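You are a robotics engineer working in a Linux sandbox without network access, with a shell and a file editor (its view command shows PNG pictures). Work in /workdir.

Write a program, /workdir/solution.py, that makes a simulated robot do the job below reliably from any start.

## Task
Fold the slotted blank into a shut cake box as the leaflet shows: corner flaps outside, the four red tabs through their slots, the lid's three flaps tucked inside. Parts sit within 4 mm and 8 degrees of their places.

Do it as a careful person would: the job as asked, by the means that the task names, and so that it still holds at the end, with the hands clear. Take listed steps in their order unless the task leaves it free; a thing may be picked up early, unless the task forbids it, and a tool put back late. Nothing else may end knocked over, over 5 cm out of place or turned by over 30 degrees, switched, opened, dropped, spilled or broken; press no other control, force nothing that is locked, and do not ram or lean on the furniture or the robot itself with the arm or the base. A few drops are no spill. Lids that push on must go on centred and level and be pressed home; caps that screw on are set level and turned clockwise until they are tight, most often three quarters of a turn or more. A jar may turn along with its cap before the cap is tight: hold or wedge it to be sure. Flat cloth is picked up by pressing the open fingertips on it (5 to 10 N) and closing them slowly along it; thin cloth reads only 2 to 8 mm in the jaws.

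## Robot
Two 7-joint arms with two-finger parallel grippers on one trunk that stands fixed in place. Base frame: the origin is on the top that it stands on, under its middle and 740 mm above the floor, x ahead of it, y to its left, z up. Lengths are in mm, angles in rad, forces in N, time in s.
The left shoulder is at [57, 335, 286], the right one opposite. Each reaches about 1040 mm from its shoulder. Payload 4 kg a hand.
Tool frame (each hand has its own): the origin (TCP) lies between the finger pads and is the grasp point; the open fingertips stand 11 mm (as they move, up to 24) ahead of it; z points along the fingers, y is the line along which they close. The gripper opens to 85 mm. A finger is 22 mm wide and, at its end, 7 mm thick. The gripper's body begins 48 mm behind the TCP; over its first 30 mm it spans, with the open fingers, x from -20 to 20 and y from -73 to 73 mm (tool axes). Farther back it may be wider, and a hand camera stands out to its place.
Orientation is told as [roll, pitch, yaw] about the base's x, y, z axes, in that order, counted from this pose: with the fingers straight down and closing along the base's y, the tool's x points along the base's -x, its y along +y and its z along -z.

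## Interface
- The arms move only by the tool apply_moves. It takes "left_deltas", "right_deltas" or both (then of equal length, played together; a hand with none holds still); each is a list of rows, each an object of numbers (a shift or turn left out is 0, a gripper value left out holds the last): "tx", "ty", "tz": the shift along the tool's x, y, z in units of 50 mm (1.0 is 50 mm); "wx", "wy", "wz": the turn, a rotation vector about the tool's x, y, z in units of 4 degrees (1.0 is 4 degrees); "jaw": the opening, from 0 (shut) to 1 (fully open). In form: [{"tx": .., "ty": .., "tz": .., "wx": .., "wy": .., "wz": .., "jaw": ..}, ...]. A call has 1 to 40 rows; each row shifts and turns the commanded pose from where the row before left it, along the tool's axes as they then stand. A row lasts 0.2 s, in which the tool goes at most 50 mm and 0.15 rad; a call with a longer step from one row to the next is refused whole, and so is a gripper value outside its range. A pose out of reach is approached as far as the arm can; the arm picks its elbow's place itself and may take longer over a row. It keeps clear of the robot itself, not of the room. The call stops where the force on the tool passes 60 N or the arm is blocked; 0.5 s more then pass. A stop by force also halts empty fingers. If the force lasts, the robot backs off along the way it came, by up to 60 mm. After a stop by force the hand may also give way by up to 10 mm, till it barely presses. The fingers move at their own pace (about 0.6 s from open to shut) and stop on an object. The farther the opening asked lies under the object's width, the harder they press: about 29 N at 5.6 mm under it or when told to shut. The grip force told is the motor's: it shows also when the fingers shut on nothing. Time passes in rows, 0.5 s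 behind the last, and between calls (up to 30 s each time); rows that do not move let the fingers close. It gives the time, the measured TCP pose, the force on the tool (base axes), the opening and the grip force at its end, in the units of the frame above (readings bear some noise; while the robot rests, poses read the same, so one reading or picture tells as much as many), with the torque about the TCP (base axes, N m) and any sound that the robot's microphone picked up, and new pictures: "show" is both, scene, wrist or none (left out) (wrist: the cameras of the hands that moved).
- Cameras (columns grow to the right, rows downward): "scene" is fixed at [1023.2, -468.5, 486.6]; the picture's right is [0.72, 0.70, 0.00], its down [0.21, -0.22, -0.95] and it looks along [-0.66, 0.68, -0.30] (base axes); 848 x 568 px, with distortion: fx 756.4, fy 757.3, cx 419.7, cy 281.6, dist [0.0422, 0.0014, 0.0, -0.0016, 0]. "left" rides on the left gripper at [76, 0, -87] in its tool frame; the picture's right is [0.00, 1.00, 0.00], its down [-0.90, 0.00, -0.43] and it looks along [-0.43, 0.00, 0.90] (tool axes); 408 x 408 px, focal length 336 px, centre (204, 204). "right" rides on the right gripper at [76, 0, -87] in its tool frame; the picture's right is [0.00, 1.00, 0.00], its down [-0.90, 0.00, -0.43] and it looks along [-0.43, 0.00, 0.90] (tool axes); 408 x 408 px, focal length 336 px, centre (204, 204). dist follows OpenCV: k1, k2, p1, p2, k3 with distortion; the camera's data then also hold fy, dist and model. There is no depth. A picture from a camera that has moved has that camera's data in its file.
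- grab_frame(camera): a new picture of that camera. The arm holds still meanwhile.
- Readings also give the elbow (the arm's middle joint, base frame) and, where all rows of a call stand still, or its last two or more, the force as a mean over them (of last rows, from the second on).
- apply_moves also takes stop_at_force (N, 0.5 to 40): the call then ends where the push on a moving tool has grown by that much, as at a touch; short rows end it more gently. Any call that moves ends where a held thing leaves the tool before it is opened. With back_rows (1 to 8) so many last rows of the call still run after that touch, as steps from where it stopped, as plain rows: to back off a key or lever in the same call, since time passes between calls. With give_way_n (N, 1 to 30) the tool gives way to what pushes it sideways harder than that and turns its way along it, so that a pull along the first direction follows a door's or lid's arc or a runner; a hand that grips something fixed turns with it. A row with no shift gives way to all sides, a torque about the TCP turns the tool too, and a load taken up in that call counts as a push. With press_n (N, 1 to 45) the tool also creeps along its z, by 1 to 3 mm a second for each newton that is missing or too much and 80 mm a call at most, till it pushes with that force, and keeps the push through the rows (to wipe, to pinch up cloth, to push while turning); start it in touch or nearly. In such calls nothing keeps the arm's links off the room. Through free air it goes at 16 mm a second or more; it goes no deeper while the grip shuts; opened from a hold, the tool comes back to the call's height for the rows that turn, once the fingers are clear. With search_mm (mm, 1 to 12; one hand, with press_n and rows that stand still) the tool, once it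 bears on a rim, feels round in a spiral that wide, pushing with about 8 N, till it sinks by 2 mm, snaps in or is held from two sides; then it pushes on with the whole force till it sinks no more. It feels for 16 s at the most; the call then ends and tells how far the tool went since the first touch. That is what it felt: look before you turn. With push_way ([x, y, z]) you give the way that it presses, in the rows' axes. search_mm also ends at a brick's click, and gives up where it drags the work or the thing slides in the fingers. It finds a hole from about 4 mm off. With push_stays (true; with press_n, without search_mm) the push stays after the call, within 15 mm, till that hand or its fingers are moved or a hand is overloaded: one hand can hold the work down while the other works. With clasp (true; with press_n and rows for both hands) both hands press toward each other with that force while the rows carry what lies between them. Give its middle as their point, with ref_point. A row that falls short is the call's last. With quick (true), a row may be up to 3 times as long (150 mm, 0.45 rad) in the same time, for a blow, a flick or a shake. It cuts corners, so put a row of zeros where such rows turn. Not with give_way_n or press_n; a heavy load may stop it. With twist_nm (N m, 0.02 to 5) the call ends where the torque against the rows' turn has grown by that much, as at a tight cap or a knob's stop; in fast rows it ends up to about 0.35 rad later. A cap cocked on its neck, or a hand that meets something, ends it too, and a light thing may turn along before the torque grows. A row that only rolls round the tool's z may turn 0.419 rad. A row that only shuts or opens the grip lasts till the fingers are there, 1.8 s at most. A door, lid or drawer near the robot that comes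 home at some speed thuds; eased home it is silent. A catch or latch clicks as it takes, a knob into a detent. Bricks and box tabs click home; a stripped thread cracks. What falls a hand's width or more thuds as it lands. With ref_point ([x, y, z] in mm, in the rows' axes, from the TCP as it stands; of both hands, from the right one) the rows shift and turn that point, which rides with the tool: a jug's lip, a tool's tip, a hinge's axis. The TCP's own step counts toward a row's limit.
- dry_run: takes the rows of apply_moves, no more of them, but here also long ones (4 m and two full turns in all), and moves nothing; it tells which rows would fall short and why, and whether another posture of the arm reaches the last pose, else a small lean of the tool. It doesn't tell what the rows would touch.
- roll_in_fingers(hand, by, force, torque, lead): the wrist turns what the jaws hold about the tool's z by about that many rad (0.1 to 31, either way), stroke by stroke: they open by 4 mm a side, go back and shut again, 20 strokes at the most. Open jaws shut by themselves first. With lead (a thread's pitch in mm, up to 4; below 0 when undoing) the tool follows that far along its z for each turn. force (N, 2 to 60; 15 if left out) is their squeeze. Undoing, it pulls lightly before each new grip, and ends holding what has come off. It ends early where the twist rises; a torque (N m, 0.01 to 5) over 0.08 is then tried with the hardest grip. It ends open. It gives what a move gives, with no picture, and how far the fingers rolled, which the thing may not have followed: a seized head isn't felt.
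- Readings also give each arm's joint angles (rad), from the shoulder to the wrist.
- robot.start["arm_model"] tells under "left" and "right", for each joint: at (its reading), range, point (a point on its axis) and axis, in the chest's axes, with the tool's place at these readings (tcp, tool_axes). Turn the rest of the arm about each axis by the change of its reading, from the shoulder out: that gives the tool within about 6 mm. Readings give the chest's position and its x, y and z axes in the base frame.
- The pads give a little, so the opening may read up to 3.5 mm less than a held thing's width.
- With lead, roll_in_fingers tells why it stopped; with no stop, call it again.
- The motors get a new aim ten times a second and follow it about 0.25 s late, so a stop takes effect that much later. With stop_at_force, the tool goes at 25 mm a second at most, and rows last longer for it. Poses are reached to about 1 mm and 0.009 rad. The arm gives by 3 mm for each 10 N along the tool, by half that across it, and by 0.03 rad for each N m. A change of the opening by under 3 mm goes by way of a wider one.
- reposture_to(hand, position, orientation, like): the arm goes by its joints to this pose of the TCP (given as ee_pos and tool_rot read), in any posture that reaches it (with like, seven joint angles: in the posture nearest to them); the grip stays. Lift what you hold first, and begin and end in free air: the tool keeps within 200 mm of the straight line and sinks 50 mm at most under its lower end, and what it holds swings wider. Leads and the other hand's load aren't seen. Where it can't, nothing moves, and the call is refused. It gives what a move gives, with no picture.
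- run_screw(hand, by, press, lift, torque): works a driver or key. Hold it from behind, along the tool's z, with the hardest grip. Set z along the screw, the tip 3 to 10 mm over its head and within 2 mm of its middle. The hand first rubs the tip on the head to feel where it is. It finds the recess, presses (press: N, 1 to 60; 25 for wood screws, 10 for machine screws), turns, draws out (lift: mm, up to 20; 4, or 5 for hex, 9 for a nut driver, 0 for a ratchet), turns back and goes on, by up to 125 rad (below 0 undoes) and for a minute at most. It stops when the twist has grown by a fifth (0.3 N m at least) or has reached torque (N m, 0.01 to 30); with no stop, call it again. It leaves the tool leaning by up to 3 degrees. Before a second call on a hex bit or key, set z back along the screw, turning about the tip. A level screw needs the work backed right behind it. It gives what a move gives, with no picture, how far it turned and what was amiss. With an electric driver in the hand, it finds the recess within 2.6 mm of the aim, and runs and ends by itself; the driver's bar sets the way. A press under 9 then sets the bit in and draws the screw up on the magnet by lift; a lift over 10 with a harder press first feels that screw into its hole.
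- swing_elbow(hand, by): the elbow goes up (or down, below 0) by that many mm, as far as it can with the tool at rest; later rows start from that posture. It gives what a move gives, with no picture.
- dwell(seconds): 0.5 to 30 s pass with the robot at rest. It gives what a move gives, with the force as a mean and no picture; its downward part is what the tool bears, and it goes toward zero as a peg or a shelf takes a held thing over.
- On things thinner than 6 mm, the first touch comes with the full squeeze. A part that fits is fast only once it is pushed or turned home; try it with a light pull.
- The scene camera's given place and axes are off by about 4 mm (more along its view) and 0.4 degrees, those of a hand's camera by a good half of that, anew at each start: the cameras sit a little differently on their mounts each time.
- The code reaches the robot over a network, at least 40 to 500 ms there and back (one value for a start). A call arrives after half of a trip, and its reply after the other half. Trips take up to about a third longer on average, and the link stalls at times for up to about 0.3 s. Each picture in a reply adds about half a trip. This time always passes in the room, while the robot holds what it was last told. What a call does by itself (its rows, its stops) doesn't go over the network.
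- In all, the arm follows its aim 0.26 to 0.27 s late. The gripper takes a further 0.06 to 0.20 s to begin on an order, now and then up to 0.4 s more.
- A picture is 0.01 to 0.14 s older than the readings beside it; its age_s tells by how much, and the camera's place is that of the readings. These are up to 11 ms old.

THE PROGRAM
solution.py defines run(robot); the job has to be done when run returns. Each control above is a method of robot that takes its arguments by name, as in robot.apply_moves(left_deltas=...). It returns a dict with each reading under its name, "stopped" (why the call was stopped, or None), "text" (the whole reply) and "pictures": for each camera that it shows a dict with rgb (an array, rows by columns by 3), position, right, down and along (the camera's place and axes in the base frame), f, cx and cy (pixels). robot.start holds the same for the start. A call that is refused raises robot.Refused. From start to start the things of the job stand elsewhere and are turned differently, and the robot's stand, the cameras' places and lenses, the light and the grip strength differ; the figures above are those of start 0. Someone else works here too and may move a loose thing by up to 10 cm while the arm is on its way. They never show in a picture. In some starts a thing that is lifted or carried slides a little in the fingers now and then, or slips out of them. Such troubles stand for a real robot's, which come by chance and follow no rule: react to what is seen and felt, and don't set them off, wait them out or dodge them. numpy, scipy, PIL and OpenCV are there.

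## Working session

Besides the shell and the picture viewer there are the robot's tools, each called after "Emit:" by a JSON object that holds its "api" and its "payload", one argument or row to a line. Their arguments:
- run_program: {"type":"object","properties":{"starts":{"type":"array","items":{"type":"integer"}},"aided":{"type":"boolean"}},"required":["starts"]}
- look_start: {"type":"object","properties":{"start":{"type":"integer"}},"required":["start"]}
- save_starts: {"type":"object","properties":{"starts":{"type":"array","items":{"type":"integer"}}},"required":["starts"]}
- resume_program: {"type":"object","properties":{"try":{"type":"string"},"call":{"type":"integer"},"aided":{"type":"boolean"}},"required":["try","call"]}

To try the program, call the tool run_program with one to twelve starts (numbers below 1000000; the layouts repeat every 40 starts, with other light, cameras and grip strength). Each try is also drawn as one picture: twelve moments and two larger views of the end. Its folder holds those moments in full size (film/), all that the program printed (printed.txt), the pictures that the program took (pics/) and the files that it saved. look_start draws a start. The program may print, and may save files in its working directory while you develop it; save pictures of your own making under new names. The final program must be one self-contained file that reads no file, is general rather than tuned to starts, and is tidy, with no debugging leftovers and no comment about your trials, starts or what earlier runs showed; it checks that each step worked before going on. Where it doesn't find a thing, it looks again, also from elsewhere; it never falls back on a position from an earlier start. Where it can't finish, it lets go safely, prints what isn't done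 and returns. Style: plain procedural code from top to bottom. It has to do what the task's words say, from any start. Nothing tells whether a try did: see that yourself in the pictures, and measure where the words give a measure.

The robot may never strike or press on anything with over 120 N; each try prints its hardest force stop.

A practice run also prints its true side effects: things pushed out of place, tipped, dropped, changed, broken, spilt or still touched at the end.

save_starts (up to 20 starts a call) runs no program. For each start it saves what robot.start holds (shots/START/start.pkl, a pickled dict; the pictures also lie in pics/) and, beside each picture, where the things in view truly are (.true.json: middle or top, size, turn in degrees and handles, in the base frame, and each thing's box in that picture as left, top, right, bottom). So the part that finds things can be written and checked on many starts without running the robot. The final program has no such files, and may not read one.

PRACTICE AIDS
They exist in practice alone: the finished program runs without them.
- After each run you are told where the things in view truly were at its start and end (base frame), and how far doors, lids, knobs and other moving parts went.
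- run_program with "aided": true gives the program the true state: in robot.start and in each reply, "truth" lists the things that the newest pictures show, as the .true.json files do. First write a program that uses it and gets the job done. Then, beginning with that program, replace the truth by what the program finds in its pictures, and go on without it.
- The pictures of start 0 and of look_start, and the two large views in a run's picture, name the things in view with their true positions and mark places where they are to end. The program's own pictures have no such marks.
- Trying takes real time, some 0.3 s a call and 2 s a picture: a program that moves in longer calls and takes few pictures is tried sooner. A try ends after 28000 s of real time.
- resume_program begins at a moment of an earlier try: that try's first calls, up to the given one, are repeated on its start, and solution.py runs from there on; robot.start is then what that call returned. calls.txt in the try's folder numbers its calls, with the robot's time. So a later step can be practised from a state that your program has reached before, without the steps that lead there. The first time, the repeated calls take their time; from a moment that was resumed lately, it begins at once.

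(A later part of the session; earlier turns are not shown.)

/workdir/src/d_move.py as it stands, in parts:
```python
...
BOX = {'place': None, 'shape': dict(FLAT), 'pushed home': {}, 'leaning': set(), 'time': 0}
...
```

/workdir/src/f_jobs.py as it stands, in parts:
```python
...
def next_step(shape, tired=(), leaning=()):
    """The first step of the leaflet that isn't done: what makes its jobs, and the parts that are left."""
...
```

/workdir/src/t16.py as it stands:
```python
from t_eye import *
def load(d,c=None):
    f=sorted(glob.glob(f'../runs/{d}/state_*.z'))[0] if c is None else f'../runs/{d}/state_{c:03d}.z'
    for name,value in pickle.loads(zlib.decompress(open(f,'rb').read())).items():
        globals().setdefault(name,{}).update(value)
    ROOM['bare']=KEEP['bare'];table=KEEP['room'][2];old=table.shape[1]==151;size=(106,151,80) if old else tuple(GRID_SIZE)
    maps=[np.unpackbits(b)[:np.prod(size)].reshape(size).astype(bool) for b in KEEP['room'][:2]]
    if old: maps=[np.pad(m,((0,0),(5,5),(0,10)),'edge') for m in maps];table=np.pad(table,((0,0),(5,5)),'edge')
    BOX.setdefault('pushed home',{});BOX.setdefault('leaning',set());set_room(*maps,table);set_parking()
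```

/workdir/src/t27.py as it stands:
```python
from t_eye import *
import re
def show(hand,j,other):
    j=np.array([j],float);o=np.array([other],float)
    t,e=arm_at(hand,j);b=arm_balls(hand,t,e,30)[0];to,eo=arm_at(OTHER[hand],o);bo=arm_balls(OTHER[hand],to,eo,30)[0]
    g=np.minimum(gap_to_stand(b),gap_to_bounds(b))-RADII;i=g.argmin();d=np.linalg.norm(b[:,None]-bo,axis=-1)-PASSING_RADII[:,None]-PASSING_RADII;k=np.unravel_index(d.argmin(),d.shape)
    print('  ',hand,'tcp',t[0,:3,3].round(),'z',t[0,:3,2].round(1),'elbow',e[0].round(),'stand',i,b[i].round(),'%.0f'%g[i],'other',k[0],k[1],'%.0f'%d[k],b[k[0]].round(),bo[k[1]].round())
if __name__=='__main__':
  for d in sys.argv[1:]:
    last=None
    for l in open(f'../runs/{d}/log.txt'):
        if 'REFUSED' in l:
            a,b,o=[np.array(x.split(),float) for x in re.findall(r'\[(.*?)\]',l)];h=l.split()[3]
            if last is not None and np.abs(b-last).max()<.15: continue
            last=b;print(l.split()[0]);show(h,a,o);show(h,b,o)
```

View /workdir/runs/047_start65/film.png

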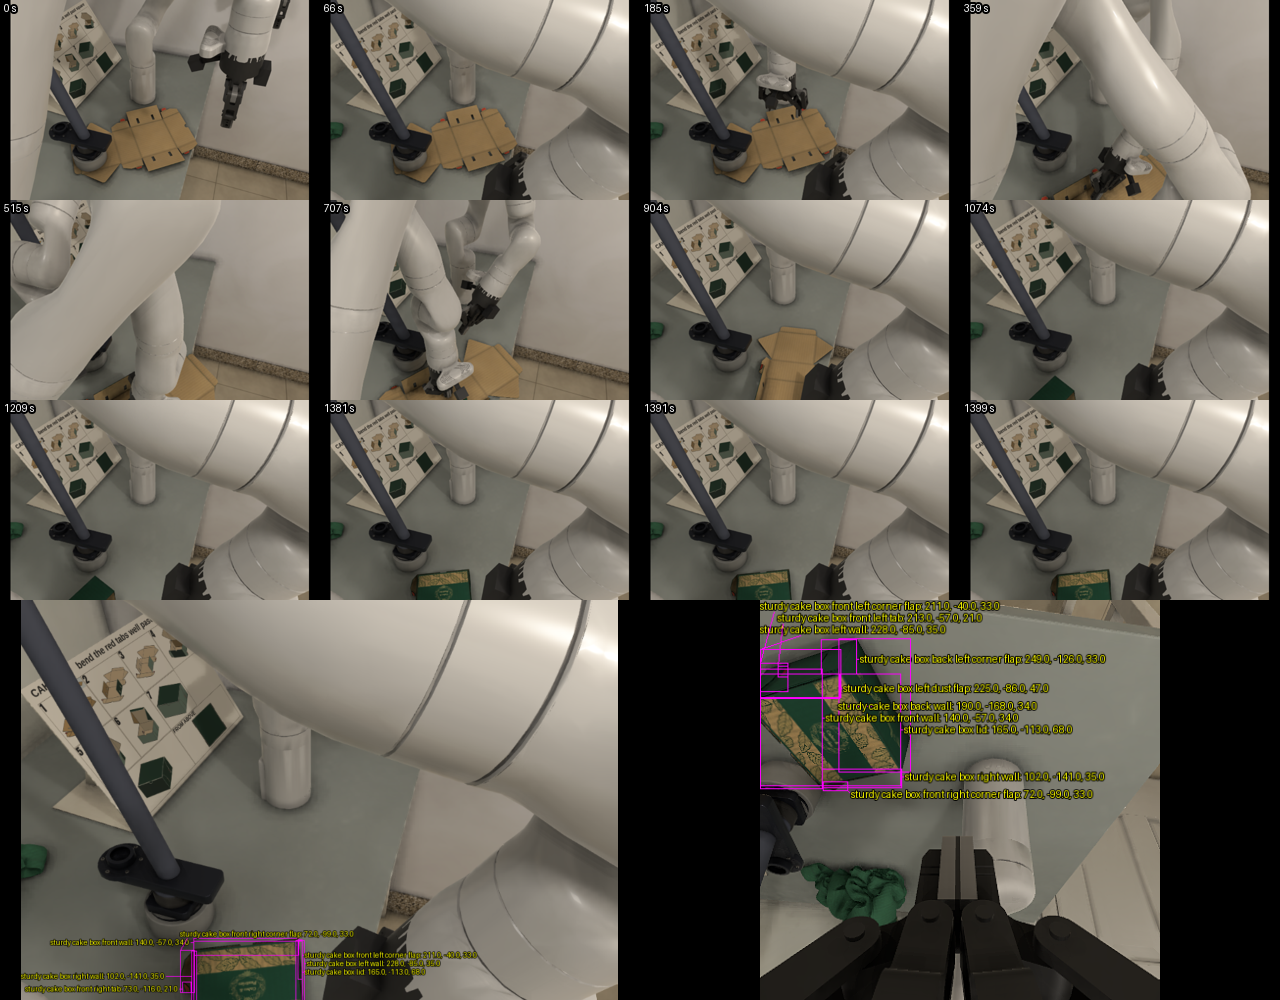

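```bash
cd /workdir/src; cat > t34.py <<'E'
import glob,re,pickle,sys,os,numpy as np
kind=sys.argv[1]
for d in sorted(sum([glob.glob('/workdir/runs/%s*'%r) for r in sys.argv[2:]],[])):
    L=open(d+'/log.txt').read().split('\n')
    shots=sorted((int(re.search(r'shot_(\d+)',f).group(1)),f) for f in glob.glob(d+'/shot_*'))
    for i,l in enumerate(L):
        w=l.split()
        if len(w)>3 and w[2]==kind:
            flap=' '.join(w[3:-2]);j=next((k for k in range(i+1,len(L)) if 'STATE' in L[k]),None)
            if j is None: continue
            seg=L[i:j];ways=[x for x in seg if ' way ' in x];c0,c1=int(w[0]),int(L[j].split()[0])
            if len(ways)<2: continue
            cw=int(ways[-1].split()[0]);ss=[pickle.load(open(f,'rb')) for n,f in shots if c0<n<=c1]
            pre=[s for s in ss if s['call']<cw][-1];post=ss[-1];tab=flap.replace('corner flap','tab')
            if pre['true'] is None: continue
            dp=post['true']-pre['true'];a=np.radians(pre['true'][2]);loc=np.array([[np.cos(a),np.sin(a)],[-np.sin(a),np.cos(a)]])@dp[:2]
            A=post['now'].get(flap,0);T=post['now'].get(tab,0)
            print(d[-11:].replace('start',''),c0,''.join(x[0] for x in w[3:5]),'fw%.0f'%pre['now'].get('front wall',0),'tab%.0f>%.0f'%(pre['now'].get(tab,0),T),'%.1f'%A,'<<<' if A<89.7 or T<84 else '   ','slip %.1f %.1f %.1f'%(*loc,dp[2]),'n',cw-pre['call'],' '.join(ways[-1].split()[4:]),'| hold',' '.join(ways[-2].split()[4:])[:22])
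E
python t34.py front_corner_job 042 045 046 047
```

```text
042_11 198 fr fw10 tab92>92 90.6     slip -0.9 1.4 0.3 n 2 0 0 1 F [ 7. -3. 1.] | hold base [-32. 31. 0.] [-0
042_11 231 fl fw90 tab92>92 90.9     slip 0.8 0.3 0.3 n 5 0 12 1 F [-8. -0. 2.] | hold base [32. 45. 0.] [ 0.
042_11 401 fr fw90 tab92>92 88.2 <<< slip 0.4 0.1 -0.0 n 6 15 16 -1 F [6. 1. 1.] | hold front wall [-38. 95. 1
042_11 448 fl fw90 tab92>92 90.8     slip 0.4 -0.2 0.6 n 5 25 0 1 F [-7. 0. 2.] | hold base [ 0. 10. 1.] [ 0.
042_14 240 fr fw10 tab91>91 90.7     slip -0.6 -0.1 -0.1 n 5 0 0 -1 F [ 7. -3. 3.] | hold base [-0. 32. 2.] [-0.
042_14 295 fl fw90 tab91>91 90.7     slip 0.7 1.3 -0.4 n 5 10 24 1 F [-7. -3. 1.] | hold base [32. 0. -2.] [ 0.
042_14 446 fr fw90 tab91>91 90.7     slip 0.2 0.3 0.2 n 3 25 16 1 F [ 7. 1. -1.] | hold front wall [-45. 82. 1
042_14 506 fl fw90 tab91>91 90.7     slip -0.5 0.5 -0.3 n 5 15 -16 1 F [-7. -0. 1.] | hold front wall [ 45. 88. 1
042_28 242 fl fw10 tab92>92 90.6     slip 0.4 1.2 0.5 n 7 0 0 -1 F [-6. -3. -2.] | hold base [-0. 31. 0.] [-0.
042_28 301 fr fw90 tab91>91 86.5 <<< slip 0.7 0.1 1.2 n 3 0 24 1 F [ 7. -5. 1.] | hold base [ 7. 45. 1.] [ 0.
042_28 392 fr fw90 tab91>91 90.5     slip -0.6 0.4 -0.2 n 6 15 -16 -1 F [7. 0. 1.] | hold front wall [-39. 94. 1
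042_28 479 fl fw90 tab92>92 90.7     slip 0.1 0.5 0.0 n 3 15 -16 -1 F [-7. 0. 1.] | hold front wall [ -0. 79. 1
042_28 673 fr fw90 tab91>91 90.6     slip 0.2 0.1 -0.0 n 2 25 -32 1 F [ 9. -0. -0.] | hold front wall [ 0. 88. 12
042_28 730 fl fw90 tab92>92 90.7     slip -0.5 0.4 -0.3 n 4 15 -16 -1 F [-8. -1. 3.] | hold front wall [ 45. 94. 1
/042_6 202 fl fw10 tab90>90 91.0     slip 0.1 0.8 -0.3 n 3 10 34 -1 F [ -9. -10. 2.] | hold base [-5. 33. 0.] [-0.
/042_6 251 fr fw90 tab91>91 90.9     slip -0.3 0.0 0.2 n 4 10 12 1 F [ 8. -5. 2.] | hold base [-32. 0. -2.] [ 0
/042_6 420 fl fw90 tab90>90 90.8     slip 1.1 0.0 0.4 n 2 35 -32 1 F [-8. 2. -0.] | hold front wall [ 38. 81. 1
/042_6 471 fr fw90 tab91>91 91.0     slip -0.5 -1.0 -0.2 n 3 15 0 -1 F [7. 1. 2.] | hold front wall [-39. 94. 1
045_42 234 fl fw10 tab89>89 90.7     slip -0.2 1.0 0.6 n 7 0 0 -1 F [-6. -2. -2.] | hold base [-32. 32. 2.] [-0
045_42 260 fr fw88 tab89>89 90.7     slip -0.2 0.5 0.8 n 5 0 0 -1 F [ 7. -3. 0.] | hold base [-32. 32. 2.] [-0
045_47 273 fl fw10 tab90>90 90.6     slip 0.6 0.6 -0.1 n 6 0 0 1 F [-7. -4. 1.] | hold base [32. 32. 2.] [-0.
045_47 310 fr fw88 tab90>90 90.7     slip -0.3 0.0 -0.1 n 4 20 12 1 F [ 8. -1. 4.] | hold base [ 0. 45. 0.] [ 0.
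045_48 180 fl fw10 tab90>90 87.0 <<< slip -1.2 0.9 -0.7 n 3 0 34 1 F [-8. -6. 3.] | hold base [ 0. 38. -2.] [ 0
045_48 198 fr fw90 tab89>89 90.7     slip -0.0 0.2 -0.2 n 4 10 0 -1 F [ 7. -2. 3.] | hold base [10. 38. 1.] [ 0.
045_48 242 fl fw90 tab90>90 90.7     slip 0.5 -0.6 -0.2 n 2 25 -16 1 F [-8. 2. 3.] | hold front wall [ 0. 88. 12
045_53 185 fr fw10 tab90>90 90.8     slip -0.2 1.1 -0.1 n 5 10 12 1 F [ 7. -3. -2.] | hold base [-32. 38. -2.] [ 
045_53 213 fl fw90 tab90>90 90.7     slip -1.4 2.2 -1.9 n 5 10 34 1 F [-7. -3. -1.] | hold base [ 0. 38. -2.] [ 0
045_76 251 fl fw10 tab90>90 90.7     slip 0.3 0.4 0.2 n 6 10 0 -1 F [-7. -4. 2.] | hold base [-32. 31. 0.] [-0
045_76 282 fr fw89 tab90>90 91.0     slip -0.4 0.4 -0.2 n 5 0 0 -1 F [ 7. -3. 2.] | hold base [36. 34. 2.] [ 0.
046_44 218 fl fw10 tab91>91 90.6     slip 0.5 -0.3 0.4 n 7 20 0 1 F [-6. -3. 0.] | hold base [-32. 38. -2.] [ 
046_44 250 fr fw89 tab91>91 90.7     slip -0.1 0.6 -0.5 n 6 0 0 -1 F [ 7. -2. 2.] | hold base [36. 34. 2.] [ 0.
046_49 222 fl fw10 tab89>89 90.7     slip 0.7 0.3 0.0 n 5 0 0 -1 F [-7. -2. 0.] | hold base [-0. 32. 2.] [-0.
046_49 253 fr fw90 tab89>89 90.8     slip -0.6 -0.1 -0.2 n 5 10 0 1 F [ 8. -1. 2.] | hold base [ 0. 38. -2.] [ 0
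046_54 340 fr fw10 tab91>91 90.7     slip -0.5 -0.7 0.0 n 4 0 0 -1 F [ 9. -1. 2.] | hold base [-0. 32. 2.] [-0.
046_54 372 fl fw90 tab90>90 90.8     slip 0.1 -0.4 -0.2 n 6 10 24 1 F [-8. -3. 3.] | hold base [32. 38. -2.] [ 0
046_55 216 fr fw10 tab90>90 90.7     slip -0.8 1.5 1.1 n 6 20 24 1 F [ 7. -3. -0.] | hold base [ 0. 38. -2.] [ 0
046_55 245 fl fw90 tab90>90 90.4     slip 71.0 35.9 38.3 n 4 0 12 1 F [-7. -6. -0.] | hold base [-5. 33. 0.] [-0.
046_57 189 fr fw10 tab90>90 90.6     slip 0.1 0.3 0.0 n 4 10 12 1 F [ 6. -4. -0.] | hold base [-5. 33. 0.] [-0.
046_57 209 fl fw90 tab91>91 91.0     slip 0.9 0.5 -0.0 n 5 10 0 -1 F [-7. -1. 0.] | hold base [-5. 33. 0.] [-0.
046_83 321 fr fw10 tab90>90 90.7     slip -0.2 0.1 -0.3 n 5 10 0 -1 F [ 7. -1. 1.] | hold base [-0. 29. 4.] [-0.
046_83 366 fl fw90 tab90>90 90.7     slip 0.7 0.6 0.4 n 7 0 0 -1 F [-7. -2. -2.] | hold base [36. 34. 2.] [ 0.
047_61 269 fr fw10 tab90>90 90.7     slip 0.1 0.2 0.1 n 3 10 12 1 F [ 7. -3. 2.] | hold base [ 0. 38. -2.] [ 0
047_61 303 fl fw90 tab90>90 89.9     slip -0.0 0.1 0.0 n 3 0 12 1 F [-6. -7. 1.] | hold base [-32. 31. 0.] [-0
047_62 263 fl fw10 tab89>89 90.7     slip 0.9 0.3 0.2 n 6 0 0 1 F [-7. -2. -1.] | hold base [ 5. 33. 0.] [ 0.
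047_62 298 fr fw90 tab90>90 90.7     slip 0.1 0.3 -0.1 n 5 0 0 -1 F [ 7. -4. 3.] | hold base [-32. 32. 2.] [-0
047_65 191 fl fw10 tab91>91 90.7     slip 1.4 1.0 0.5 n 6 0 0 1 F [-7. -2. 2.] | hold base [-10. 38. 1.] [-0
047_65 223 fr fw90 tab90>90 87.0 <<< slip 0.1 2.6 2.1 n 4 0 34 1 F [ 8. -5. 3.] | hold base [-32. 0. -2.] [ 0
047_70 221 fl fw10 tab89>89 90.7     slip 61.3 21.5 32.3 n 6 10 0 -1 F [-7. -1. -2.] | hold base [-32. 31. 0.] [-0
047_70 254 fr fw88 tab90>90 90.7     slip -31.4 3.4 -11.0 n 7 0 0 -1 F [ 6. -4. 2.] | hold base [-32. 31. 0.] [-0
047_74 198 fr fw10 tab90>90 90.6     slip -0.5 2.0 0.5 n 7 0 12 1 F [ 8. -6. 1.] | hold base [-32. 31. 0.] [-0
047_74 231 fl fw90 tab90>90 90.8     slip 0.2 0.6 0.1 n 7 0 12 1 F [-6. -2. -0.] | hold base [32. 45. 0.] [ 0.
047_78 251 fl fw10 tab90>90 90.7     slip 0.9 -0.5 0.8 n 7 10 0 -1 F [-7. -3. -2.] | hold base [32. 32. 2.] [-0.
047_78 288 fr fw90 tab90>90 90.6     slip -0.8 -0.0 -0.0 n 4 10 0 1 F [ 7. -1. 3.] | hold base [-32. 0. -2.] [ 0
```

```bash
cd /workdir/src; sleep 1; cat t34.py >/dev/null; python t34.py back_corner_job 042 045 046 047
```

```text
042_11 265 bl fw90 tab89>89 90.9     slip -0.3 -1.9 -0.2 n 2 36 32 0 -1 F [-8. 0. 3.] | hold 35 20 0 1 F [ 0. 3. 15
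042_11 312 br fw90 tab89>89 90.5     slip 0.2 -0.1 0.0 n 2 36 32 0 -1 F [ 8. -1. 2.] | hold front wall [-55. 88. 1
042_14 328 bl fw90 tab88>88 88.6 <<< slip 0.2 -0.4 0.1 n 1 36 32 -16 1 F [-7. -0. 0.] | hold -35 20 0 1 F [ 2. -1. 
042_14 385 br fw90 tab89>89 90.7     slip 3.8 -1.6 3.4 n 4 36 32 0 1 F [ 7. -3. 0.] | hold front wall [ 50. 83. 1
042_28 345 bl fw90 tab89>89 90.6     slip -1.2 -5.5 -0.9 n 4 36 42 -32 -1 F [-7. -2. 0.] | hold 35 20 16 1 F [-1. 3. 1
042_28 436 br fw90 tab89>89 90.6     slip 0.6 -0.1 0.1 n 1 36 32 -16 1 F [ 7. -1. 1.] | hold front wall [-45. 88. 1
042_28 759 br fw90 tab88>88 90.6     slip -1.4 -0.4 -0.3 n 2 36 42 -32 -1 F [7. 1. 1.] | hold front wall [-45. 88. 1
042_28 790 bl fw90 tab89>89 90.5     slip 0.7 -1.3 0.3 n 4 36 32 16 1 F [-7. 1. -1.] | hold front wall [ 0. 95. 12
/042_6 293 bl fw90 tab90>90 90.8     slip 0.9 -6.2 -0.4 n 4 36 32 32 1 F [-7. -3. 0.] | hold 35 10 16 1 F [ 5. 2. 1
/042_6 336 br fw90 tab89>89 91.0     slip 0.8 0.6 0.8 n 4 36 24 0 1 F [7. 0. 3.] | hold front wall [-40. 83. 1
/042_6 534 bl fw90 tab90>90 90.8     slip 0.8 0.0 -0.2 n 6 25 16 1 F [-7. 0. 2.] | hold base [ 0. 10. 1.] [ 0.
/042_6 576 br fw90 tab89>89 90.8     slip -0.7 -0.3 0.2 n 4 25 -16 1 F [ 9. -2. 3.] | hold base [ 0. 10. 1.] [ 0.
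045_42 285 bl fw90 tab87>87 90.7     slip 0.8 -0.9 0.1 n 3 36 32 32 1 F [-7. 1. -0.] | hold -35 20 0 1 F [ 1. 1. 1
045_42 340 br fw90 tab87>87 90.7     slip -0.2 0.0 -0.2 n 3 36 42 16 -1 F [7. 2. 2.] | hold front wall [-49. 84. 1
045_47 334 bl fw90 tab87>87 90.7     slip 0.9 -1.7 -0.2 n 4 36 32 -16 1 F [-7. 1. 0.] | hold 35 20 0 1 F [ 3. 4. 14
045_47 398 br fw90 tab88>88 90.6     slip 1.1 0.2 0.2 n 3 36 42 32 -1 F [ 6. -1. 0.] | hold front wall [-45. 82. 1
045_48 216 bl fw90 tab88>88 90.6     slip 0.6 -2.3 0.0 n 2 36 32 -16 1 F [-7. 0. -0.] | hold -35 20 0 1 F [ 4. 4. 1
045_48 267 br fw90 tab88>88 90.7     slip -1.7 -0.5 -0.0 n 4 36 42 32 -1 F [ 9. -1. 1.] | hold front wall [ 0. 88. 12
045_53 233 bl fw90 tab90>90 90.7     slip -0.9 -5.1 -1.0 n 3 36 32 -16 1 F [-7. 0. -2.] | hold -35 20 0 1 F [ 3. 3. 1
045_53 268 br fw90 tab86>86 90.8     slip 0.0 -0.1 0.1 n 2 36 42 32 -1 F [ 8. -3. -0.] | hold front wall [ 0. 88. 12
045_76 305 bl fw90 tab88>88 90.7     slip -0.7 -0.6 -0.3 n 5 36 32 32 1 F [-7. 1. 0.] | hold 35 20 0 -1 F [ 3. -1. 
045_76 347 br fw90 tab89>89 91.0     slip -1.1 0.8 -0.1 n 4 36 42 32 -1 F [7. 2. 1.] | hold front wall [-45. 94. 1
046_44 274 bl fw90 tab88>88 90.6     slip -0.4 -2.3 -0.4 n 4 36 32 16 1 F [-7. -1. -0.] | hold 35 20 0 -1 F [ 1. 3. 1
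046_44 314 br fw90 tab88>88 90.7     slip -0.7 -0.2 0.1 n 1 36 32 16 1 F [ 7. 1. -0.] | hold front wall [-45. 97. 1
046_49 273 bl fw90 tab88>88 90.7     slip 0.2 -3.1 -0.3 n 1 36 32 -16 1 F [-7. 1. 2.] | hold 35 20 0 1 F [ 3. 4. 16
046_49 321 br fw90 tab87>87 90.8     slip 0.4 0.3 0.4 n 2 36 32 16 1 F [8. 0. 1.] | hold front wall [-52. 81. 1
046_54 393 bl fw90 tab87>87 88.3 <<< slip 1.4 -2.5 0.5 n 2 36 32 -16 1 F [-6. 2. -1.] | hold -35 20 0 1 F [-2. 5. 1
046_54 419 br fw90 tab87>87 90.5     slip -0.9 -0.9 -0.3 n 3 36 42 0 1 F [8. 3. 4.] | hold front wall [ 7. 88. 12
046_54 791 bl fw90 tab87>87 90.7     slip 0.5 0.1 0.1 n 2 36 32 0 1 F [-7. -3. 1.] | hold front wall [-45. 95. 1
046_55 264 bl fw90 tab89>85 90.4     slip -0.7 -3.0 -0.7 n 4 36 32 0 1 F [-7. -1. -0.] | hold 35 20 -32 1 F [ 1. 4. 
046_55 300 br fw90 tab87>87 90.7     slip 0.8 -0.2 0.9 n 5 36 32 0 1 F [ 7. -0. -0.] | hold front wall [-50. 83. 1
046_57 237 bl fw90 tab88>88 91.0     slip 0.7 -2.1 0.0 n 2 36 32 32 1 F [-7. -1. 0.] | hold -35 10 0 1 F [ 4. -0. 
046_57 266 br fw90 tab90>90 90.7     slip -0.6 -0.2 0.2 n 3 36 32 0 -1 F [ 9. -0. 3.] | hold front wall [-55. 88. 1
046_83 414 bl fw90 tab89>89 90.7     slip -0.3 -1.4 -0.9 n 4 36 42 32 -1 F [-9. -1. 2.] | hold 35 20 0 -1 F [ 4. 4. 1
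046_83 468 br fw90 tab88>88 90.7     slip 0.3 -0.3 0.3 n 2 36 32 0 1 F [7. 2. 2.] | hold front wall [ 4. 84. 12
047_61 339 bl fw90 tab86>86 90.2     slip 0.9 -1.4 -0.1 n 1 36 32 16 1 F [-7. 1. 0.] | hold -35 20 0 1 F [ 3. 4. 1
047_61 380 br fw90 tab87>87 90.7     slip -1.0 0.6 -0.1 n 4 36 42 -32 -1 F [ 7. -0. 1.] | hold front wall [-45. 88. 1
047_62 345 br fw90 tab88>88 90.7     slip 0.4 -1.1 0.0 n 4 36 32 32 -1 F [7. 2. 2.] | hold -35 32 0 1 F [-1. 2. 1
047_62 391 bl fw90 tab88>88 90.7     slip 0.4 -0.3 0.1 n 5 36 32 32 1 F [-8. 2. 3.] | hold front wall [ 35. 88. 1
047_65 241 br fw90 tab88>72 90.5 <<< slip 0.4 -3.8 1.1 n 4 36 32 0 1 F [ 7. 1. -1.] | hold -35 20 32 1 F [-1. 4. 
047_65 277 bl fw90 tab89>89 90.6     slip -1.4 -1.4 -0.7 n 4 36 42 32 -1 F [-8. 0. 1.] | hold front wall [-38. 81. 1
047_70 288 bl fw90 tab87>87 90.8     slip 0.5 -0.4 0.2 n 4 36 32 32 1 F [-8. -3. 0.] | hold -35 10 0 1 F [ 2. -0. 
047_70 319 br fw90 tab87>87 90.6     slip -1.5 -0.8 -0.6 n 3 36 42 0 1 F [7. 0. 3.] | hold front wall [-45. 88. 1
047_74 258 br fw90 tab86>86 90.7     slip 8.2 -9.1 5.2 n 6 36 32 0 1 F [ 7. -0. -2.] | hold 35 20 16 1 F [-2. 5. 1
047_74 295 bl fw90 tab86>86 90.8     slip 0.2 -0.2 0.0 n 2 36 42 32 -1 F [-7. 1. 2.] | hold front wall [-38. 81. 1
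047_78 311 bl fw90 tab88>88 90.7     slip 1.5 -2.2 -0.0 n 6 36 32 32 1 F [-7. -1. 3.] | hold -35 10 0 -1 F [ 2. 1. 
047_78 357 br fw90 tab87>87 90.7     slip -1.1 2.5 0.2 n 2 36 42 0 1 F [ 8. -1. 2.] | hold front wall [-45. 88. 1
```

```bash
cd /workdir/src; awk '$1+0>=241 && $1+0<=268' ../runs/047_start65/log.txt | cut -c1-200; sed -n 240,262p ../runs/047_start65/calls.txt | cut -c1-200; python - <<'E'
import pickle,glob
for f in sorted(glob.glob('/workdir/runs/047_start65/shot_2[456]*')):
    s=pickle.load(open(f,'rb'));n=s['now'];print(f[-14:],s['kind'],s['true'].round(1),s['place'].round(1),[n[k] for k in('back wall','back right corner flap','back right tab','right wall')])
E
cat t15.py
```

```text
241  904     see take_stock scene ok 165/176 clash 0.00 shift [ 0.2  0.2 -0. ] err [0.3 0.5 0.2] 
241  904 STATE [212. -82.  10.] t0 fw90 bw0 l0 tf16 lw91 ldf14 flcf90 flt88 blcf52 blt93 rw90 rdf15 frcf90 frt92 brcf50 brt85 real 1006
241  904  TRUE [212. -83.   9.   0.] fw90 bw0 l-0 tf16 lw90 ldf14 flcf90 flt91 blcf50 blt89 rw90 rdf14 frcf87 frt90 brcf50 brt88
241  904 back_corner_job back right corner flap left 1.44
244  916     see aim left ok 106/113 clash 0.00 shift [ 0.6 -0.4  0.1] err [0.9 0.2 0.3] 
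246  920   way left lid [ 38. 190.  -2.] [ 0.  0. -1.] F [-1.  3. 19.]
248  926     see aim right ok 198/250 clash 0.01 shift [-0.2 -0.4 -0.1] err [ 0.7 -0.2  0.2] 
252  940   way right -35 20 32 1 F [-1.  4. 14.]
257  954     see aim left ok 187/235 clash 0.02 shift [ 0.3 -1.2  0.1] err [ 0.4 -0.6  0.1] frcf3 unseen bw
258  959     heard: click
261  962   way left 36 32 0 1 F [ 7.  1. -1.]
263  966 resync [-0.1 -0.5 -2.6] 0.004
263  966     see inspect left ok 162/222 clash 0.02 shift [-0.  -0.8  0.9] err [1.  0.5 0.2] frcf3 rw5 brt13
266  973     see inspect right MISFIT 90/295 clash 0.05 shift [0. 0. 0.] err [-0.6  2.2 -0.2] frcf3 rw5 brt13
268  980     see take_stock scene ok 257/389 clash 0.01 shift [ 1.  -3.1  0.2] err [ 0.4 -0.9  0. ] lw-4 frcf3 rw5 brt13
268  980 STATE [214. -88.  11.] t90 fw90 bw90 l0 tf18 lw86 ldf16 flcf90 flt88 blcf50 blt93 rw94 rdf16 frcf90 frt92 brcf90 brt86 real 1087
268  980  TRUE [214. -87.  11.  88.] fw90 bw88 l-0 tf16 lw90 ldf14 flcf90 flt91 blcf50 blt89 rw90 rdf14 frcf87 frt90 brcf90 brt72
268  980 carry left pinch [214. -88.  11.] -> [  14. -163. -109.]
240 904.2 s reposture_to
241 904.5 s grab_frame
242 908.0 s apply_moves
243 914.9 s reposture_to
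244 916.1 s apply_moves
245 918.8 s apply_moves
246 920.1 s apply_moves
247 924.6 s reposture_to
248 925.8 s apply_moves
249 935.1 s apply_moves
250 937.9 s apply_moves
251 939.1 s apply_moves
252 940.1 s apply_moves
253 941.9 s apply_moves
254 946.8 s reposture_to
255 950.2 s reposture_to
256 952.8 s reposture_to
257 954.0 s apply_moves
258 959.4 s apply_moves
259 960.4 s apply_moves
260 961.5 s apply_moves
261 962.5 s apply_moves
262 964.5 s apply_moves
_241_scene.pkl take_stock [212.  -83.    9.5   0. ] [212.  -82.7   9.7] [0.0, 50.5, 88.3, 89.9]
t_244_left.pkl aim [211.9 -83.    9.5   0. ] [212.2 -82.5   9.7] [0.0, 50.5, 88.3, 89.9]
_248_right.pkl aim [211.9 -83.1   9.5  -0. ] [212.8 -82.9   9.8] [-0.1, 50.5, 88.3, 89.8]
t_257_left.pkl aim [212.5 -83.8   9.7  86.9] [212.6 -83.3   9.7] [87.0, 50.4, 88.3, 89.8]
t_263_left.pkl inspect [211.8 -85.7  10.4  88.1] [212.9 -84.4   9.8] [88.2, 90.6, 72.5, 89.9]
_266_right.pkl inspect [213.5 -87.4  10.8  88.4] [212.9 -85.2  10.6] [88.3, 90.5, 72.5, 89.9]
_268_scene.pkl take_stock [213.5 -87.4  10.8  88.4] [212.9 -85.2  10.6] [88.3, 90.5, 72.5, 89.9]
from t_eye import *
d=sys.argv[1];ims=[]
for c in sys.argv[2:]:
    for f in sorted(glob.glob(f'../runs/{d}/shot_{int(c):03d}_*.pkl')):
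        s=shot(f);im=s['picture']['rgb'][...,::-1];im=cv2.resize(im,(int(im.shape[1]*408/im.shape[0]),408));im=im.copy();cv2.putText(im,f.split('shot_')[1][:-4],(4,20),0,.6,(0,255,255),2);ims.append(im)
cv2.imwrite('../work/v.png',np.hstack(ims))
```

```bash
cd /workdir/src; cat > t35.py <<'E'
import glob,re,pickle,sys,os,numpy as np
for d in sorted(sum([glob.glob('/workdir/runs/%s*'%r) for r in sys.argv[1:]],[])):
    L=open(d+'/log.txt').read().split('\n')
    shots=sorted((int(re.search(r'shot_(\d+)',f).group(1)),f) for f in glob.glob(d+'/shot_*'))
    for i,l in enumerate(L):
        w=l.split()
        if len(w)>3 and w[2]=='back_corner_job':
            flap=' '.join(w[3:-2]);j=next((k for k in range(i+1,len(L)) if 'STATE' in L[k]),None)
            if j is None: continue
            seg=L[i:j];ways=[x for x in seg if ' way ' in x];c0,c1=int(w[0]),int(L[j].split()[0])
            if len(ways)<2: continue
            cw=int(ways[-1].split()[0]);ss=[pickle.load(open(f,'rb')) for n,f in shots if c0<n<=c1]
            pre=[s for s in ss if s['call']<cw][-1];post=ss[-1];tab=flap.replace('corner flap','tab')
            print(d[-11:].replace('start',''),c0,'T' if len(ways)==3 else ' ','bw %.1f -> %.1f'%(pre['now'].get('back wall',0),post['now'].get('back wall',0)),'flap %.1f tab %.1f>%.1f'%(post['now'].get(flap,0),pre['now'].get(tab,0),post['now'].get(tab,0)),'| hold',' '.join(ways[-2].split()[4:]))
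E
python t35.py 042 045 046 047 | sort -k3,3 -k5,5n | cut -c1-150
```

```text
/042_6 336   bw 90.5 -> 90.5 flap 91.0 tab 89.3>89.3 | hold front wall [-40. 83. 122.] [ 0.2 -0.2 -1. ] F [ 2. 2. 15.]
/042_6 534   bw 90.4 -> 90.3 flap 90.8 tab 90.1>90.1 | hold base [ 0. 10. 1.] [ 0. 0.3 -1. ] F [ 5. -4. 18.]
/042_6 576   bw 90.1 -> 89.9 flap 90.8 tab 89.1>89.0 | hold base [ 0. 10. 1.] [ 0. 0.3 -1. ] F [ 1. 0. 21.]
042_11 312   bw 90.5 -> 90.5 flap 90.5 tab 89.3>89.3 | hold front wall [-55. 88. 123.] [-0.3 0. -1. ] F [-2. -1. 15.]
042_14 385   bw 90.4 -> 90.5 flap 90.7 tab 89.4>89.4 | hold front wall [ 50. 83. 122.] [ 0.2 -0.2 -1. ] F [ 0. 2. 14.]
042_28 436   bw 90.5 -> 90.5 flap 90.6 tab 88.7>88.7 | hold front wall [-45. 88. 120.] [ 0. 0. -1.] F [-4. 1. 14.]
042_28 759   bw 90.5 -> 90.5 flap 90.6 tab 88.5>88.5 | hold front wall [-45. 88. 120.] [ 0. 0. -1.] F [-1. -2. 14.]
042_28 790   bw 90.6 -> 90.5 flap 90.5 tab 89.1>89.1 | hold front wall [ 0. 95. 122.] [ 0. 0.3 -1. ] F [-1. -5. 15.]
045_42 340   bw 90.5 -> 90.5 flap 90.7 tab 86.8>86.8 | hold front wall [-49. 84. 124.] [-0.4 -0.4 -0.8] F [-1. 2. 15.]
045_47 398   bw 90.5 -> 90.5 flap 90.6 tab 87.7>87.7 | hold front wall [-45. 82. 124.] [-0. -0.6 -0.8] F [-1. 5. 16.]
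045_48 267   bw 90.5 -> 90.5 flap 90.7 tab 88.3>88.3 | hold front wall [ 0. 88. 120.] [ 0. 0. -1.] F [-3. 3. 16.]
045_53 268   bw 90.5 -> 90.5 flap 90.8 tab 85.9>85.8 | hold front wall [ 0. 88. 120.] [ 0. 0. -1.] F [-3. 1. 13.]
045_76 347   bw 90.6 -> 90.5 flap 91.0 tab 89.4>89.3 | hold front wall [-45. 94. 124.] [ 0. 0.6 -0.8] F [ 0. -4. 13.]
046_44 314   bw 90.6 -> 90.5 flap 90.7 tab 88.3>88.3 | hold front wall [-45. 97. 126.] [ 0. 0.6 -0.8] F [-2. -5. 15.]
046_49 321   bw 90.5 -> 90.5 flap 90.8 tab 86.9>86.9 | hold front wall [-52. 81. 123.] [-0.2 -0.2 -1. ] F [-2. 3. 15.]
046_54 419   bw 90.6 -> 90.5 flap 90.5 tab 86.8>86.8 | hold front wall [ 7. 88. 122.] [ 0.3 -0. -1. ] F [ 2. -4. 15.]
046_54 791   bw 90.5 -> 90.5 flap 90.7 tab 86.6>86.6 | hold front wall [-45. 95. 122.] [ 0. 0.3 -1. ] F [ 1. 2. 15.]
046_55 300   bw 89.0 -> 89.8 flap 90.7 tab 87.0>86.9 | hold front wall [-50. 83. 122.] [-0.2 -0.2 -1. ] F [-1. 4. 14.]
046_57 266   bw 90.6 -> 90.5 flap 90.7 tab 89.6>89.6 | hold front wall [-55. 88. 123.] [-0.3 0. -1. ] F [ 0. -1. 17.]
046_83 468   bw 90.5 -> 90.5 flap 90.7 tab 88.4>88.4 | hold front wall [ 4. 84. 124.] [ 0.4 -0.4 -0.8] F [-1. -1. 14.]
047_61 380   bw 90.6 -> 90.5 flap 90.7 tab 87.2>87.2 | hold front wall [-45. 88. 120.] [ 0. 0. -1.] F [-1. -4. 15.]
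047_62 391   bw 90.6 -> 90.5 flap 90.7 tab 87.9>87.8 | hold front wall [ 35. 88. 123.] [-0.3 0. -1. ] F [-3. -2. 16.]
047_65 277   bw 89.6 -> 89.9 flap 90.6 tab 88.7>88.7 | hold front wall [-38. 81. 123.] [ 0.2 -0.2 -1. ] F [ 2. 1. 15.]
047_70 319   bw 90.6 -> 90.5 flap 90.6 tab 87.1>87.1 | hold front wall [-45. 88. 120.] [ 0. 0. -1.] F [ 1. -1. 13.]
047_74 295   bw 90.5 -> 90.5 flap 90.8 tab 86.3>86.3 | hold front wall [-38. 81. 123.] [ 0.2 -0.2 -1. ] F [ 2. -0. 16.]
047_78 357   bw 90.5 -> 90.5 flap 90.7 tab 86.9>86.9 | hold front wall [-45. 88. 120.] [ 0. 0. -1.] F [-2. -1. 13.]
047_65 241 T bw 87.0 -> 88.3 flap 90.5 tab 88.3>72.5 | hold -35 20 32 1 F [-1. 4. 14.]
046_55 264 T bw 87.9 -> 88.6 flap 90.4 tab 88.8>84.9 | hold 35 20 -32 1 F [ 1. 4. 16.]
047_74 258 T bw 88.7 -> 90.5 flap 90.7 tab 86.1>86.1 | hold 35 20 16 1 F [-2. 5. 16.]
/042_6 293 T bw 89.7 -> 90.1 flap 90.8 tab 90.3>90.3 | hold 35 10 16 1 F [ 5. 2. 14.]
042_28 345 T bw 89.9 -> 90.5 flap 90.6 tab 89.4>89.4 | hold 35 20 16 1 F [-1. 3. 13.]
045_53 233 T bw 90.1 -> 90.5 flap 90.7 tab 89.6>89.5 | hold -35 20 0 1 F [ 3. 3. 14.]
046_49 273 T bw 90.1 -> 90.4 flap 90.7 tab 87.8>87.8 | hold 35 20 0 1 F [ 3. 4. 16.]
042_11 265 T bw 90.5 -> 90.5 flap 90.9 tab 89.0>89.0 | hold 35 20 0 1 F [ 0. 3. 15.]
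045_42 285 T bw 90.5 -> 90.5 flap 90.7 tab 87.2>87.2 | hold -35 20 0 1 F [ 1. 1. 14.]
045_47 334 T bw 90.5 -> 90.5 flap 90.7 tab 86.9>86.9 | hold 35 20 0 1 F [ 3. 4. 14.]
045_48 216 T bw 90.5 -> 90.5 flap 90.6 tab 88.3>88.3 | hold -35 20 0 1 F [ 4. 4. 16.]
046_44 274 T bw 90.5 -> 90.5 flap 90.6 tab 88.5>88.5 | hold 35 20 0 -1 F [ 1. 3. 14.]
046_54 393 T bw 90.5 -> 90.5 flap 88.3 tab 87.1>87.0 | hold -35 20 0 1 F [-2. 5. 14.]
046_57 237 T bw 90.5 -> 90.5 flap 91.0 tab 88.5>88.5 | hold -35 10 0 1 F [ 4. -0. 14.]
046_83 414 T bw 90.5 -> 90.5 flap 90.7 tab 89.2>89.2 | hold 35 20 0 -1 F [ 4. 4. 16.]
047_61 339 T bw 90.5 -> 90.5 flap 90.2 tab 85.7>85.7 | hold -35 20 0 1 F [ 3. 4. 19.]
047_62 345 T bw 90.5 -> 90.5 flap 90.7 tab 88.5>88.5 | hold -35 32 0 1 F [-1. 2. 19.]
047_70 288 T bw 90.5 -> 90.5 flap 90.8 tab 87.1>87.1 | hold -35 10 0 1 F [ 2. -0. 16.]
047_78 311 T bw 90.5 -> 90.5 flap 90.7 tab 87.8>87.8 | hold -35 10 0 -1 F [ 2. 1. 15.]
042_14 328 T bw 90.6 -> 90.5 flap 88.6 tab 88.5>88.4 | hold -35 20 0 1 F [ 2. -1. 15.]
045_76 305 T bw 90.6 -> 90.5 flap 90.7 tab 88.0>88.0 | hold 35 20 0 -1 F [ 3. -1. 14.]
```

```bash
cd /workdir/src; ./lg 047_start61 470 560 | cut -c1-200; python t27.py 047_start61; ./lg 047_start62 40 92 | cut -c1-200;  grep "STATE\|posture\|room" ../runs/047_start62/log.txt | head -9 | cut -c1-150
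```

```text
470 1506 TRUE [ 89. -18. -104. 91.] fw90 bw90 l0 tf88 lw90 ldf95 flcf88 flt90 blcf89 blt86 rw90 rdf94 frcf88 frt90 brcf90 brt87
470 1506 carry left pinch [ 90. -18. -103.] -> [ 315. -168. 47.]
475 1525 way left straddle -35 18 1 F [-1. -0. 0.]
481 1541 TRUE [ 317. -166. 47. 91.] fw90 bw90 l0 tf88 lw90 ldf95 flcf88 flt90 blcf89 blt86 rw90 rdf94 frcf88 frt90 brcf90 brt87
481 1541 set_down_job (-35, 80) left 0.49
485 1551 REFUSED right [ 1.59 0.92 -0. 1.64 0.42 1.71 0.18] [ 1.67 1.03 -0. 1.43 0.64 1.68 0.43] [-2.18 -0.58 -2.3 1.26 -0.25 1.86 0.58]
487 1552 REFUSED right [1.66 0.98 0.01 1.55 0.54 1.68 0.14] [ 1.67 1.03 -0. 1.43 0.64 1.68 0.43] [-2.18 -0.58 -2.3 1.26 -0.25 1.86 0.58]
488 1552 REFUSED right [1.66 0.98 0.01 1.55 0.54 1.68 0.14] [ 1.67 1.03 -0. 1.43 0.64 1.68 0.43] [-2.18 -0.58 -2.3 1.26 -0.25 1.86 0.58]
489 1552 REFUSED right [1.66 0.98 0.01 1.55 0.54 1.68 0.14] [ 1.67 1.03 -0. 1.43 0.64 1.68 0.43] [-2.18 -0.58 -2.3 1.26 -0.25 1.86 0.58]
489 1552 TROUBLE no clear way for the right arm
493 1562 TRUE [ 317. -166. 47. 91.] fw90 bw90 l0 tf88 lw90 ldf95 flcf88 flt90 blcf89 blt86 rw90 rdf94 frcf88 frt90 brcf90 brt87
493 1562 set_down_job (-35, 80) left 0.52
496 1569 REFUSED right [ 1.65 0.65 -0.09 1.74 0.52 1.64 0.24] [ 1.67 1.03 -0. 1.43 0.64 1.68 0.43] [-2.18 -0.58 -2.3 1.26 -0.25 1.86 0.58]
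498 1570 REFUSED right [ 1.65 0.78 -0.08 1.63 0.58 1.67 0.28] [ 1.67 0.9 -0.03 1.53 0.6 1.67 0.36] [-2.18 -0.58 -2.29 1.26 -0.25 1.86 0.58]
499 1570 REFUSED right [ 1.65 0.78 -0.08 1.63 0.58 1.67 0.28] [ 1.66 0.9 -0.04 1.53 0.61 1.67 0.35] [-2.18 -0.58 -2.29 1.26 -0.25 1.86 0.58]
500 1570 REFUSED right [ 1.65 0.78 -0.08 1.63 0.58 1.67 0.28] [ 1.66 0.9 -0.04 1.53 0.61 1.67 0.35] [-2.18 -0.58 -2.29 1.26 -0.25 1.86 0.58]
500 1570 TROUBLE no clear way for the right arm
504 1577 TRUE [ 317. -166. 47. 91.] fw90 bw90 l0 tf88 lw90 ldf95 flcf88 flt90 blcf89 blt86 rw90 rdf94 frcf88 frt90 brcf90 brt87
504 1577 carry left pinch [ 318. -166. 46.] -> [ 168. -291. 16.]
508 1598 way left straddle -35 18 1 F [-1. -1. 0.]
511 1606 resync [1.8 0.5 1.2] 0.003
514 1613 TRUE [ 167. -293. 17. 90.] fw90 bw90 l0 tf88 lw90 ldf95 flcf88 flt90 blcf89 blt86 rw90 rdf94 frcf88 frt90 brcf90 brt87
514 1613 set_down_job (35, 80) left 0.73
521 1634 way right right wall -15 25 1 F [ 0. -1. -1.]
526 1646 TRUE [ 171. -197. 52. -0.] fw90 bw90 l0 tf88 lw90 ldf95 flcf88 flt89 blcf89 blt86 rw90 rdf94 frcf88 frt90 brcf90 brt87
526 1646 carry left drag [ 170. -197. 52.] -> [245. -22. 52.]
534 1662 way left base [ 0. -35. -2.] [ 0. 0. -1.] F [ 1. 3. 11.]
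537 1672 resync [ 0.7 -0.1 2.2] 0.006
537 1672 scan left front left cf 90 -> 12 gain 837 of 993
540 1678 TRUE [233. -39. 52. 0.] fw90 bw90 l0 tf88 lw90 ldf94 flcf88 flt89 blcf89 blt86 rw90 rdf93 frcf88 frt90 brcf89 brt87
540 1678 upright_job left wall left 1.45
544 1688 way right left wall -20 18 -1 F [-1. -1. -1.]
549 1697 TRUE [234. -41. 52. 0.] fw90 bw90 l0 tf88 lw90 ldf94 flcf88 flt89 blcf89 blt86 rw90 rdf93 frcf88 frt90 brcf89 brt87
549 1697 carry right pinch [234. -41. 51.] -> [ 209. -141. 156.]
553 1710 way right left wall -20 18 -1 F [ 0. -0. -0.]
559 1722 TRUE [ 208. -138. 155. 0.] fw90 bw90 l0 tf88 lw90 ldf94 flcf88 flt89 blcf89 blt86 rw90 rdf93 frcf88 frt90 brcf89 brt87
559 1722 lid_job lid right 1.26
485
   right tcp [180. -78. 160.] z [ 0.4 -0.8 -0.4] elbow [ 54.   5. 541.] stand 11 [120.  47. 161.] 26 other 19 25 39 [ 52. 108. 383.] [121. 243. 448.]
   right tcp [209.  32. 129.] z [ 0.7 -0.6 -0.4] elbow [ 24.  29. 502.] stand 17 [  8. 223. 256.] 3 other 20 25 40 [ 16. 108. 405.] [121. 243. 448.]
 46 231 side_wall_job right wall left 0.63
 53 244 way right base [-32. -31. 0.] [ 0. 0.3 -1. ] F [ 1. -1. 24.]
 59 267 way left 38 0 16 1 F [ 2. -1. 0.]
 69 293 TRUE [ 244. -346. 40. -0.] fw12 bw0 l-0 tf16 lw14 ldf14 flcf10 flt16 blcf10 blt16 rw91 rdf14 frcf10 frt16 brcf10 brt16
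 69 293 TROUBLE no place for the next fold can be reached
 70 293 TRUE [ 244. -346. 40. -0.] fw12 bw0 l-0 tf16 lw14 ldf14 flcf10 flt16 blcf10 blt16 rw91 rdf14 frcf10 frt16 brcf10 brt16
 70 293 TROUBLE no place for the next fold can be reached
 71 293 TRUE [ 244. -346. 40. -0.] fw12 bw0 l-0 tf16 lw14 ldf14 flcf10 flt16 blcf10 blt16 rw91 rdf14 frcf10 frt16 brcf10 brt16
 71 293 carry right drag [ 244. -347. 40.] -> [ 244. -297. 40.]
 74 356 way right lid [-10. 225. 2.] [-0.4 0. -0.9] F [ 1. -1. 10.]
 77 362 resync [-0.8 0.2 -2.2] 0.006
 79 366 carry right pinch [ 244. -297. 40.] -> [194. -72. 130.]
 84 380 way right right wall 15 0 1 F [0. 1. 0.]
 89 399 TRUE [192. -72. 130. -0.] fw12 bw-0 l0 tf16 lw14 ldf14 flcf10 flt16 blcf10 blt16 rw90 rdf14 frcf10 frt16 brcf10 brt16
 89 399 side_wall_job left wall left 1.02
  0    0 room 3 views, origin in table frame [-296. -112.    0.] yaw 45
  0    0 posture left -25 True [385. 140. 320.] [-0.3  0.2 -0.9] 0.8
  0    0 posture right 0 False [ 325. -260.  320.] [-0.4  0.  -0.9] 2.3
 20   98 room 11 views, origin in table frame [-312. -112.    0.] yaw 45
 20   98 posture left -25 True [385. 140. 320.] [-0.3  0.2 -0.9] 1.1
 20   98 posture right 0 False [ 325. -260.  320.] [-0.4  0.  -0.9] 2.1
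 20   98 STATE [ 243. -346.   40.] t0 fw12 bw0 l0 tf16 lw15 ldf14 flcf11 flt16 blcf11 blt16 rw14 rdf14 frcf9 frt16 brcf9 brt17 real 164
 69  293 STATE [ 243. -347.   40.] t0 fw12 bw0 l0 tf15 lw15 ldf14 flcf10 flt16 blcf11 blt16 rw91 rdf11 frcf11 frt18 brcf7 brt20 real 340
 70  293 STATE [ 243. -347.   40.] t0 fw11 bw0 l0 tf15 lw15 ldf13 flcf10 flt16 blcf11 blt16 rw91 rdf10 frcf12 frt18 brcf7 brt20 real 382
```

```bash
cd /workdir/src; cat > t36.py <<'E'
from t16 import *
import t_eye
G=t_eye.__dict__
exec(open('i_run.py').read(),G)
load(sys.argv[1],int(sys.argv[2]))
tw=G['try_way'];cc=G['carry_costs'];pv=G['place_values']
def try_way(hand,way,ground,other=None):
    r=tw(hand,way,ground,other)
    if 'carry' in way: print('  leg',hand,way.get('name'),len(way['carry']),r is not None)
    return r
def carry_costs(t,u,s):
    h,l=cc(t,u,s);print('reach',np.isfinite(l).sum(),'grips at start',np.isfinite(t[(slice(None),*s)]).sum());return h,l
def place_values(s,p):
    v=pv(s,p);print('values',len(v),(v>0).sum(),v.max());return v
G.update(try_way=try_way,carry_costs=carry_costs,place_values=place_values)
make,parts=next_step(BOX['shape']);jobs=[make(dict(BOX['shape']),p) for p in parts]
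t=time.time()
try:
    for h,w,tr in G['plan_carry'](BOX['shape'],BOX['place'],G['coming_stages'](jobs),[BOX['place']]): print(h,w.get('name'),tr[0],tr[-1])
except RuntimeError as e: print(e)
print(time.time()-t)
E
python t36.py 047_start62 69; python t36.py 047_start62 71; cp ../runs/047_start62/map2.png ../work/v.png
```

```text
posture left -25 True [385. 140. 320.] [-0.3  0.2 -0.9] 1.1
posture right 0 False [ 325. -260.  320.] [-0.4  0.  -0.9] 2.1
reach 2953 grips at start 14
values 500 132 11.307424243533596
  leg left ('right wall', 15, -18, -1) 7 False
reach 2953 grips at start 13
  leg left ('lid', array([-10., 225.,   2.]), array([-0.4,  0. , -0.9])) 4 True
  leg left ('right wall', -20, 0, 1) 14 False
reach 2952 grips at start 13
  leg left ('right wall', 15, -36, -1) 8 False
reach 2952 grips at start 12
  leg left ('right wall', -20, -36, -1) 8 False
reach 2952 grips at start 11
  leg right ('lid', array([-10., 225.,   2.]), array([-0.4,  0. , -0.9])) 3 True
  leg left ('right wall', -20, -36, 1) 15 False
reach 2952 grips at start 11
  leg right ('lid', array([-10., 225.,   2.]), array([-0.4,  0. , -0.9])) 7 True
  leg left ('right wall', 15, -18, 1) 14 False
reach 2952 grips at start 11
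  leg right ('lid', array([-10., 225.,   2.]), array([-0.4,  0. , -0.9])) 8 True
  leg left ('right wall', -20, -18, 1) 14 False
reach 2952 grips at start 11
  leg right ('lid', array([-10., 160.,   2.]), array([-0.4,  0. , -0.9])) 11 True
  leg left ('right wall', 15, 0, 1) 17 False
reach 2952 grips at start 11
  leg right ('lid', array([-10., 225.,   2.]), array([-0.4,  0. , -0.9])) 4 True
  leg right ('right wall', 15, -18, 1) 15 True
  leg right ('base', array([ 10., -35.,   2.]), array([ 0.4, -0. , -0.9])) 5 True
right ('lid', array([-10., 225.,   2.]), array([-0.4,  0. , -0.9])) [ 243.49 -346.69   40.03] [ 268.49 -296.69   40.03]
right ('right wall', 15, -18, 1) [ 268.49 -296.69   40.03] [ 268.49 -271.69 -139.97]
right ('base', array([ 10., -35.,   2.]), array([ 0.4, -0. , -0.9])) [ 268.49 -271.69 -139.97] [ 193.49 -221.69 -139.97]
10.407725811004639
posture left -25 True [385. 140. 320.] [-0.3  0.2 -0.9] 1.1
posture right 0 False [ 325. -260.  320.] [-0.4  0.  -0.9] 2.1
reach 2962 grips at start 15
values 500 117 11.307117084463131
  leg left ('right wall', -20, -36, -1) 4 False
reach 2962 grips at start 14
  leg left ('right wall', 15, -36, -1) 6 False
reach 2962 grips at start 13
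  leg left ('right wall', 15, -18, -1) 9 False
reach 2962 grips at start 12
  leg right ('lid', array([-10., 160.,   2.]), array([-0.4,  0. , -0.9])) 6 True
  leg right ('right wall', 15, 0, -1) 11 False
reach 2962 grips at start 12
  leg left ('lid', array([-10., 160.,   2.]), array([-0.4,  0. , -0.9])) 5 True
  leg left ('right wall', 15, 0, -1) 12 False
reach 2962 grips at start 12
  leg right ('lid', array([-10., 160.,   2.]), array([-0.4,  0. , -0.9])) 9 True
  leg right ('right wall', -20, 0, -1) 14 True
  leg right ('base', array([10., 35.,  2.]), array([ 0.4, -0. , -0.9])) 9 True
right ('lid', array([-10., 160.,   2.]), array([-0.4,  0. , -0.9])) [ 243.58 -346.76   39.97] [ 218.58 -171.76   39.97]
right ('right wall', -20, 0, -1) [ 218.58 -171.76   39.97] [168.58 -46.76 219.97]
right ('base', array([10., 35.,  2.]), array([ 0.4, -0. , -0.9])) [168.58 -46.76 219.97] [ 193.58 -221.76  219.97]
8.369648933410645
```

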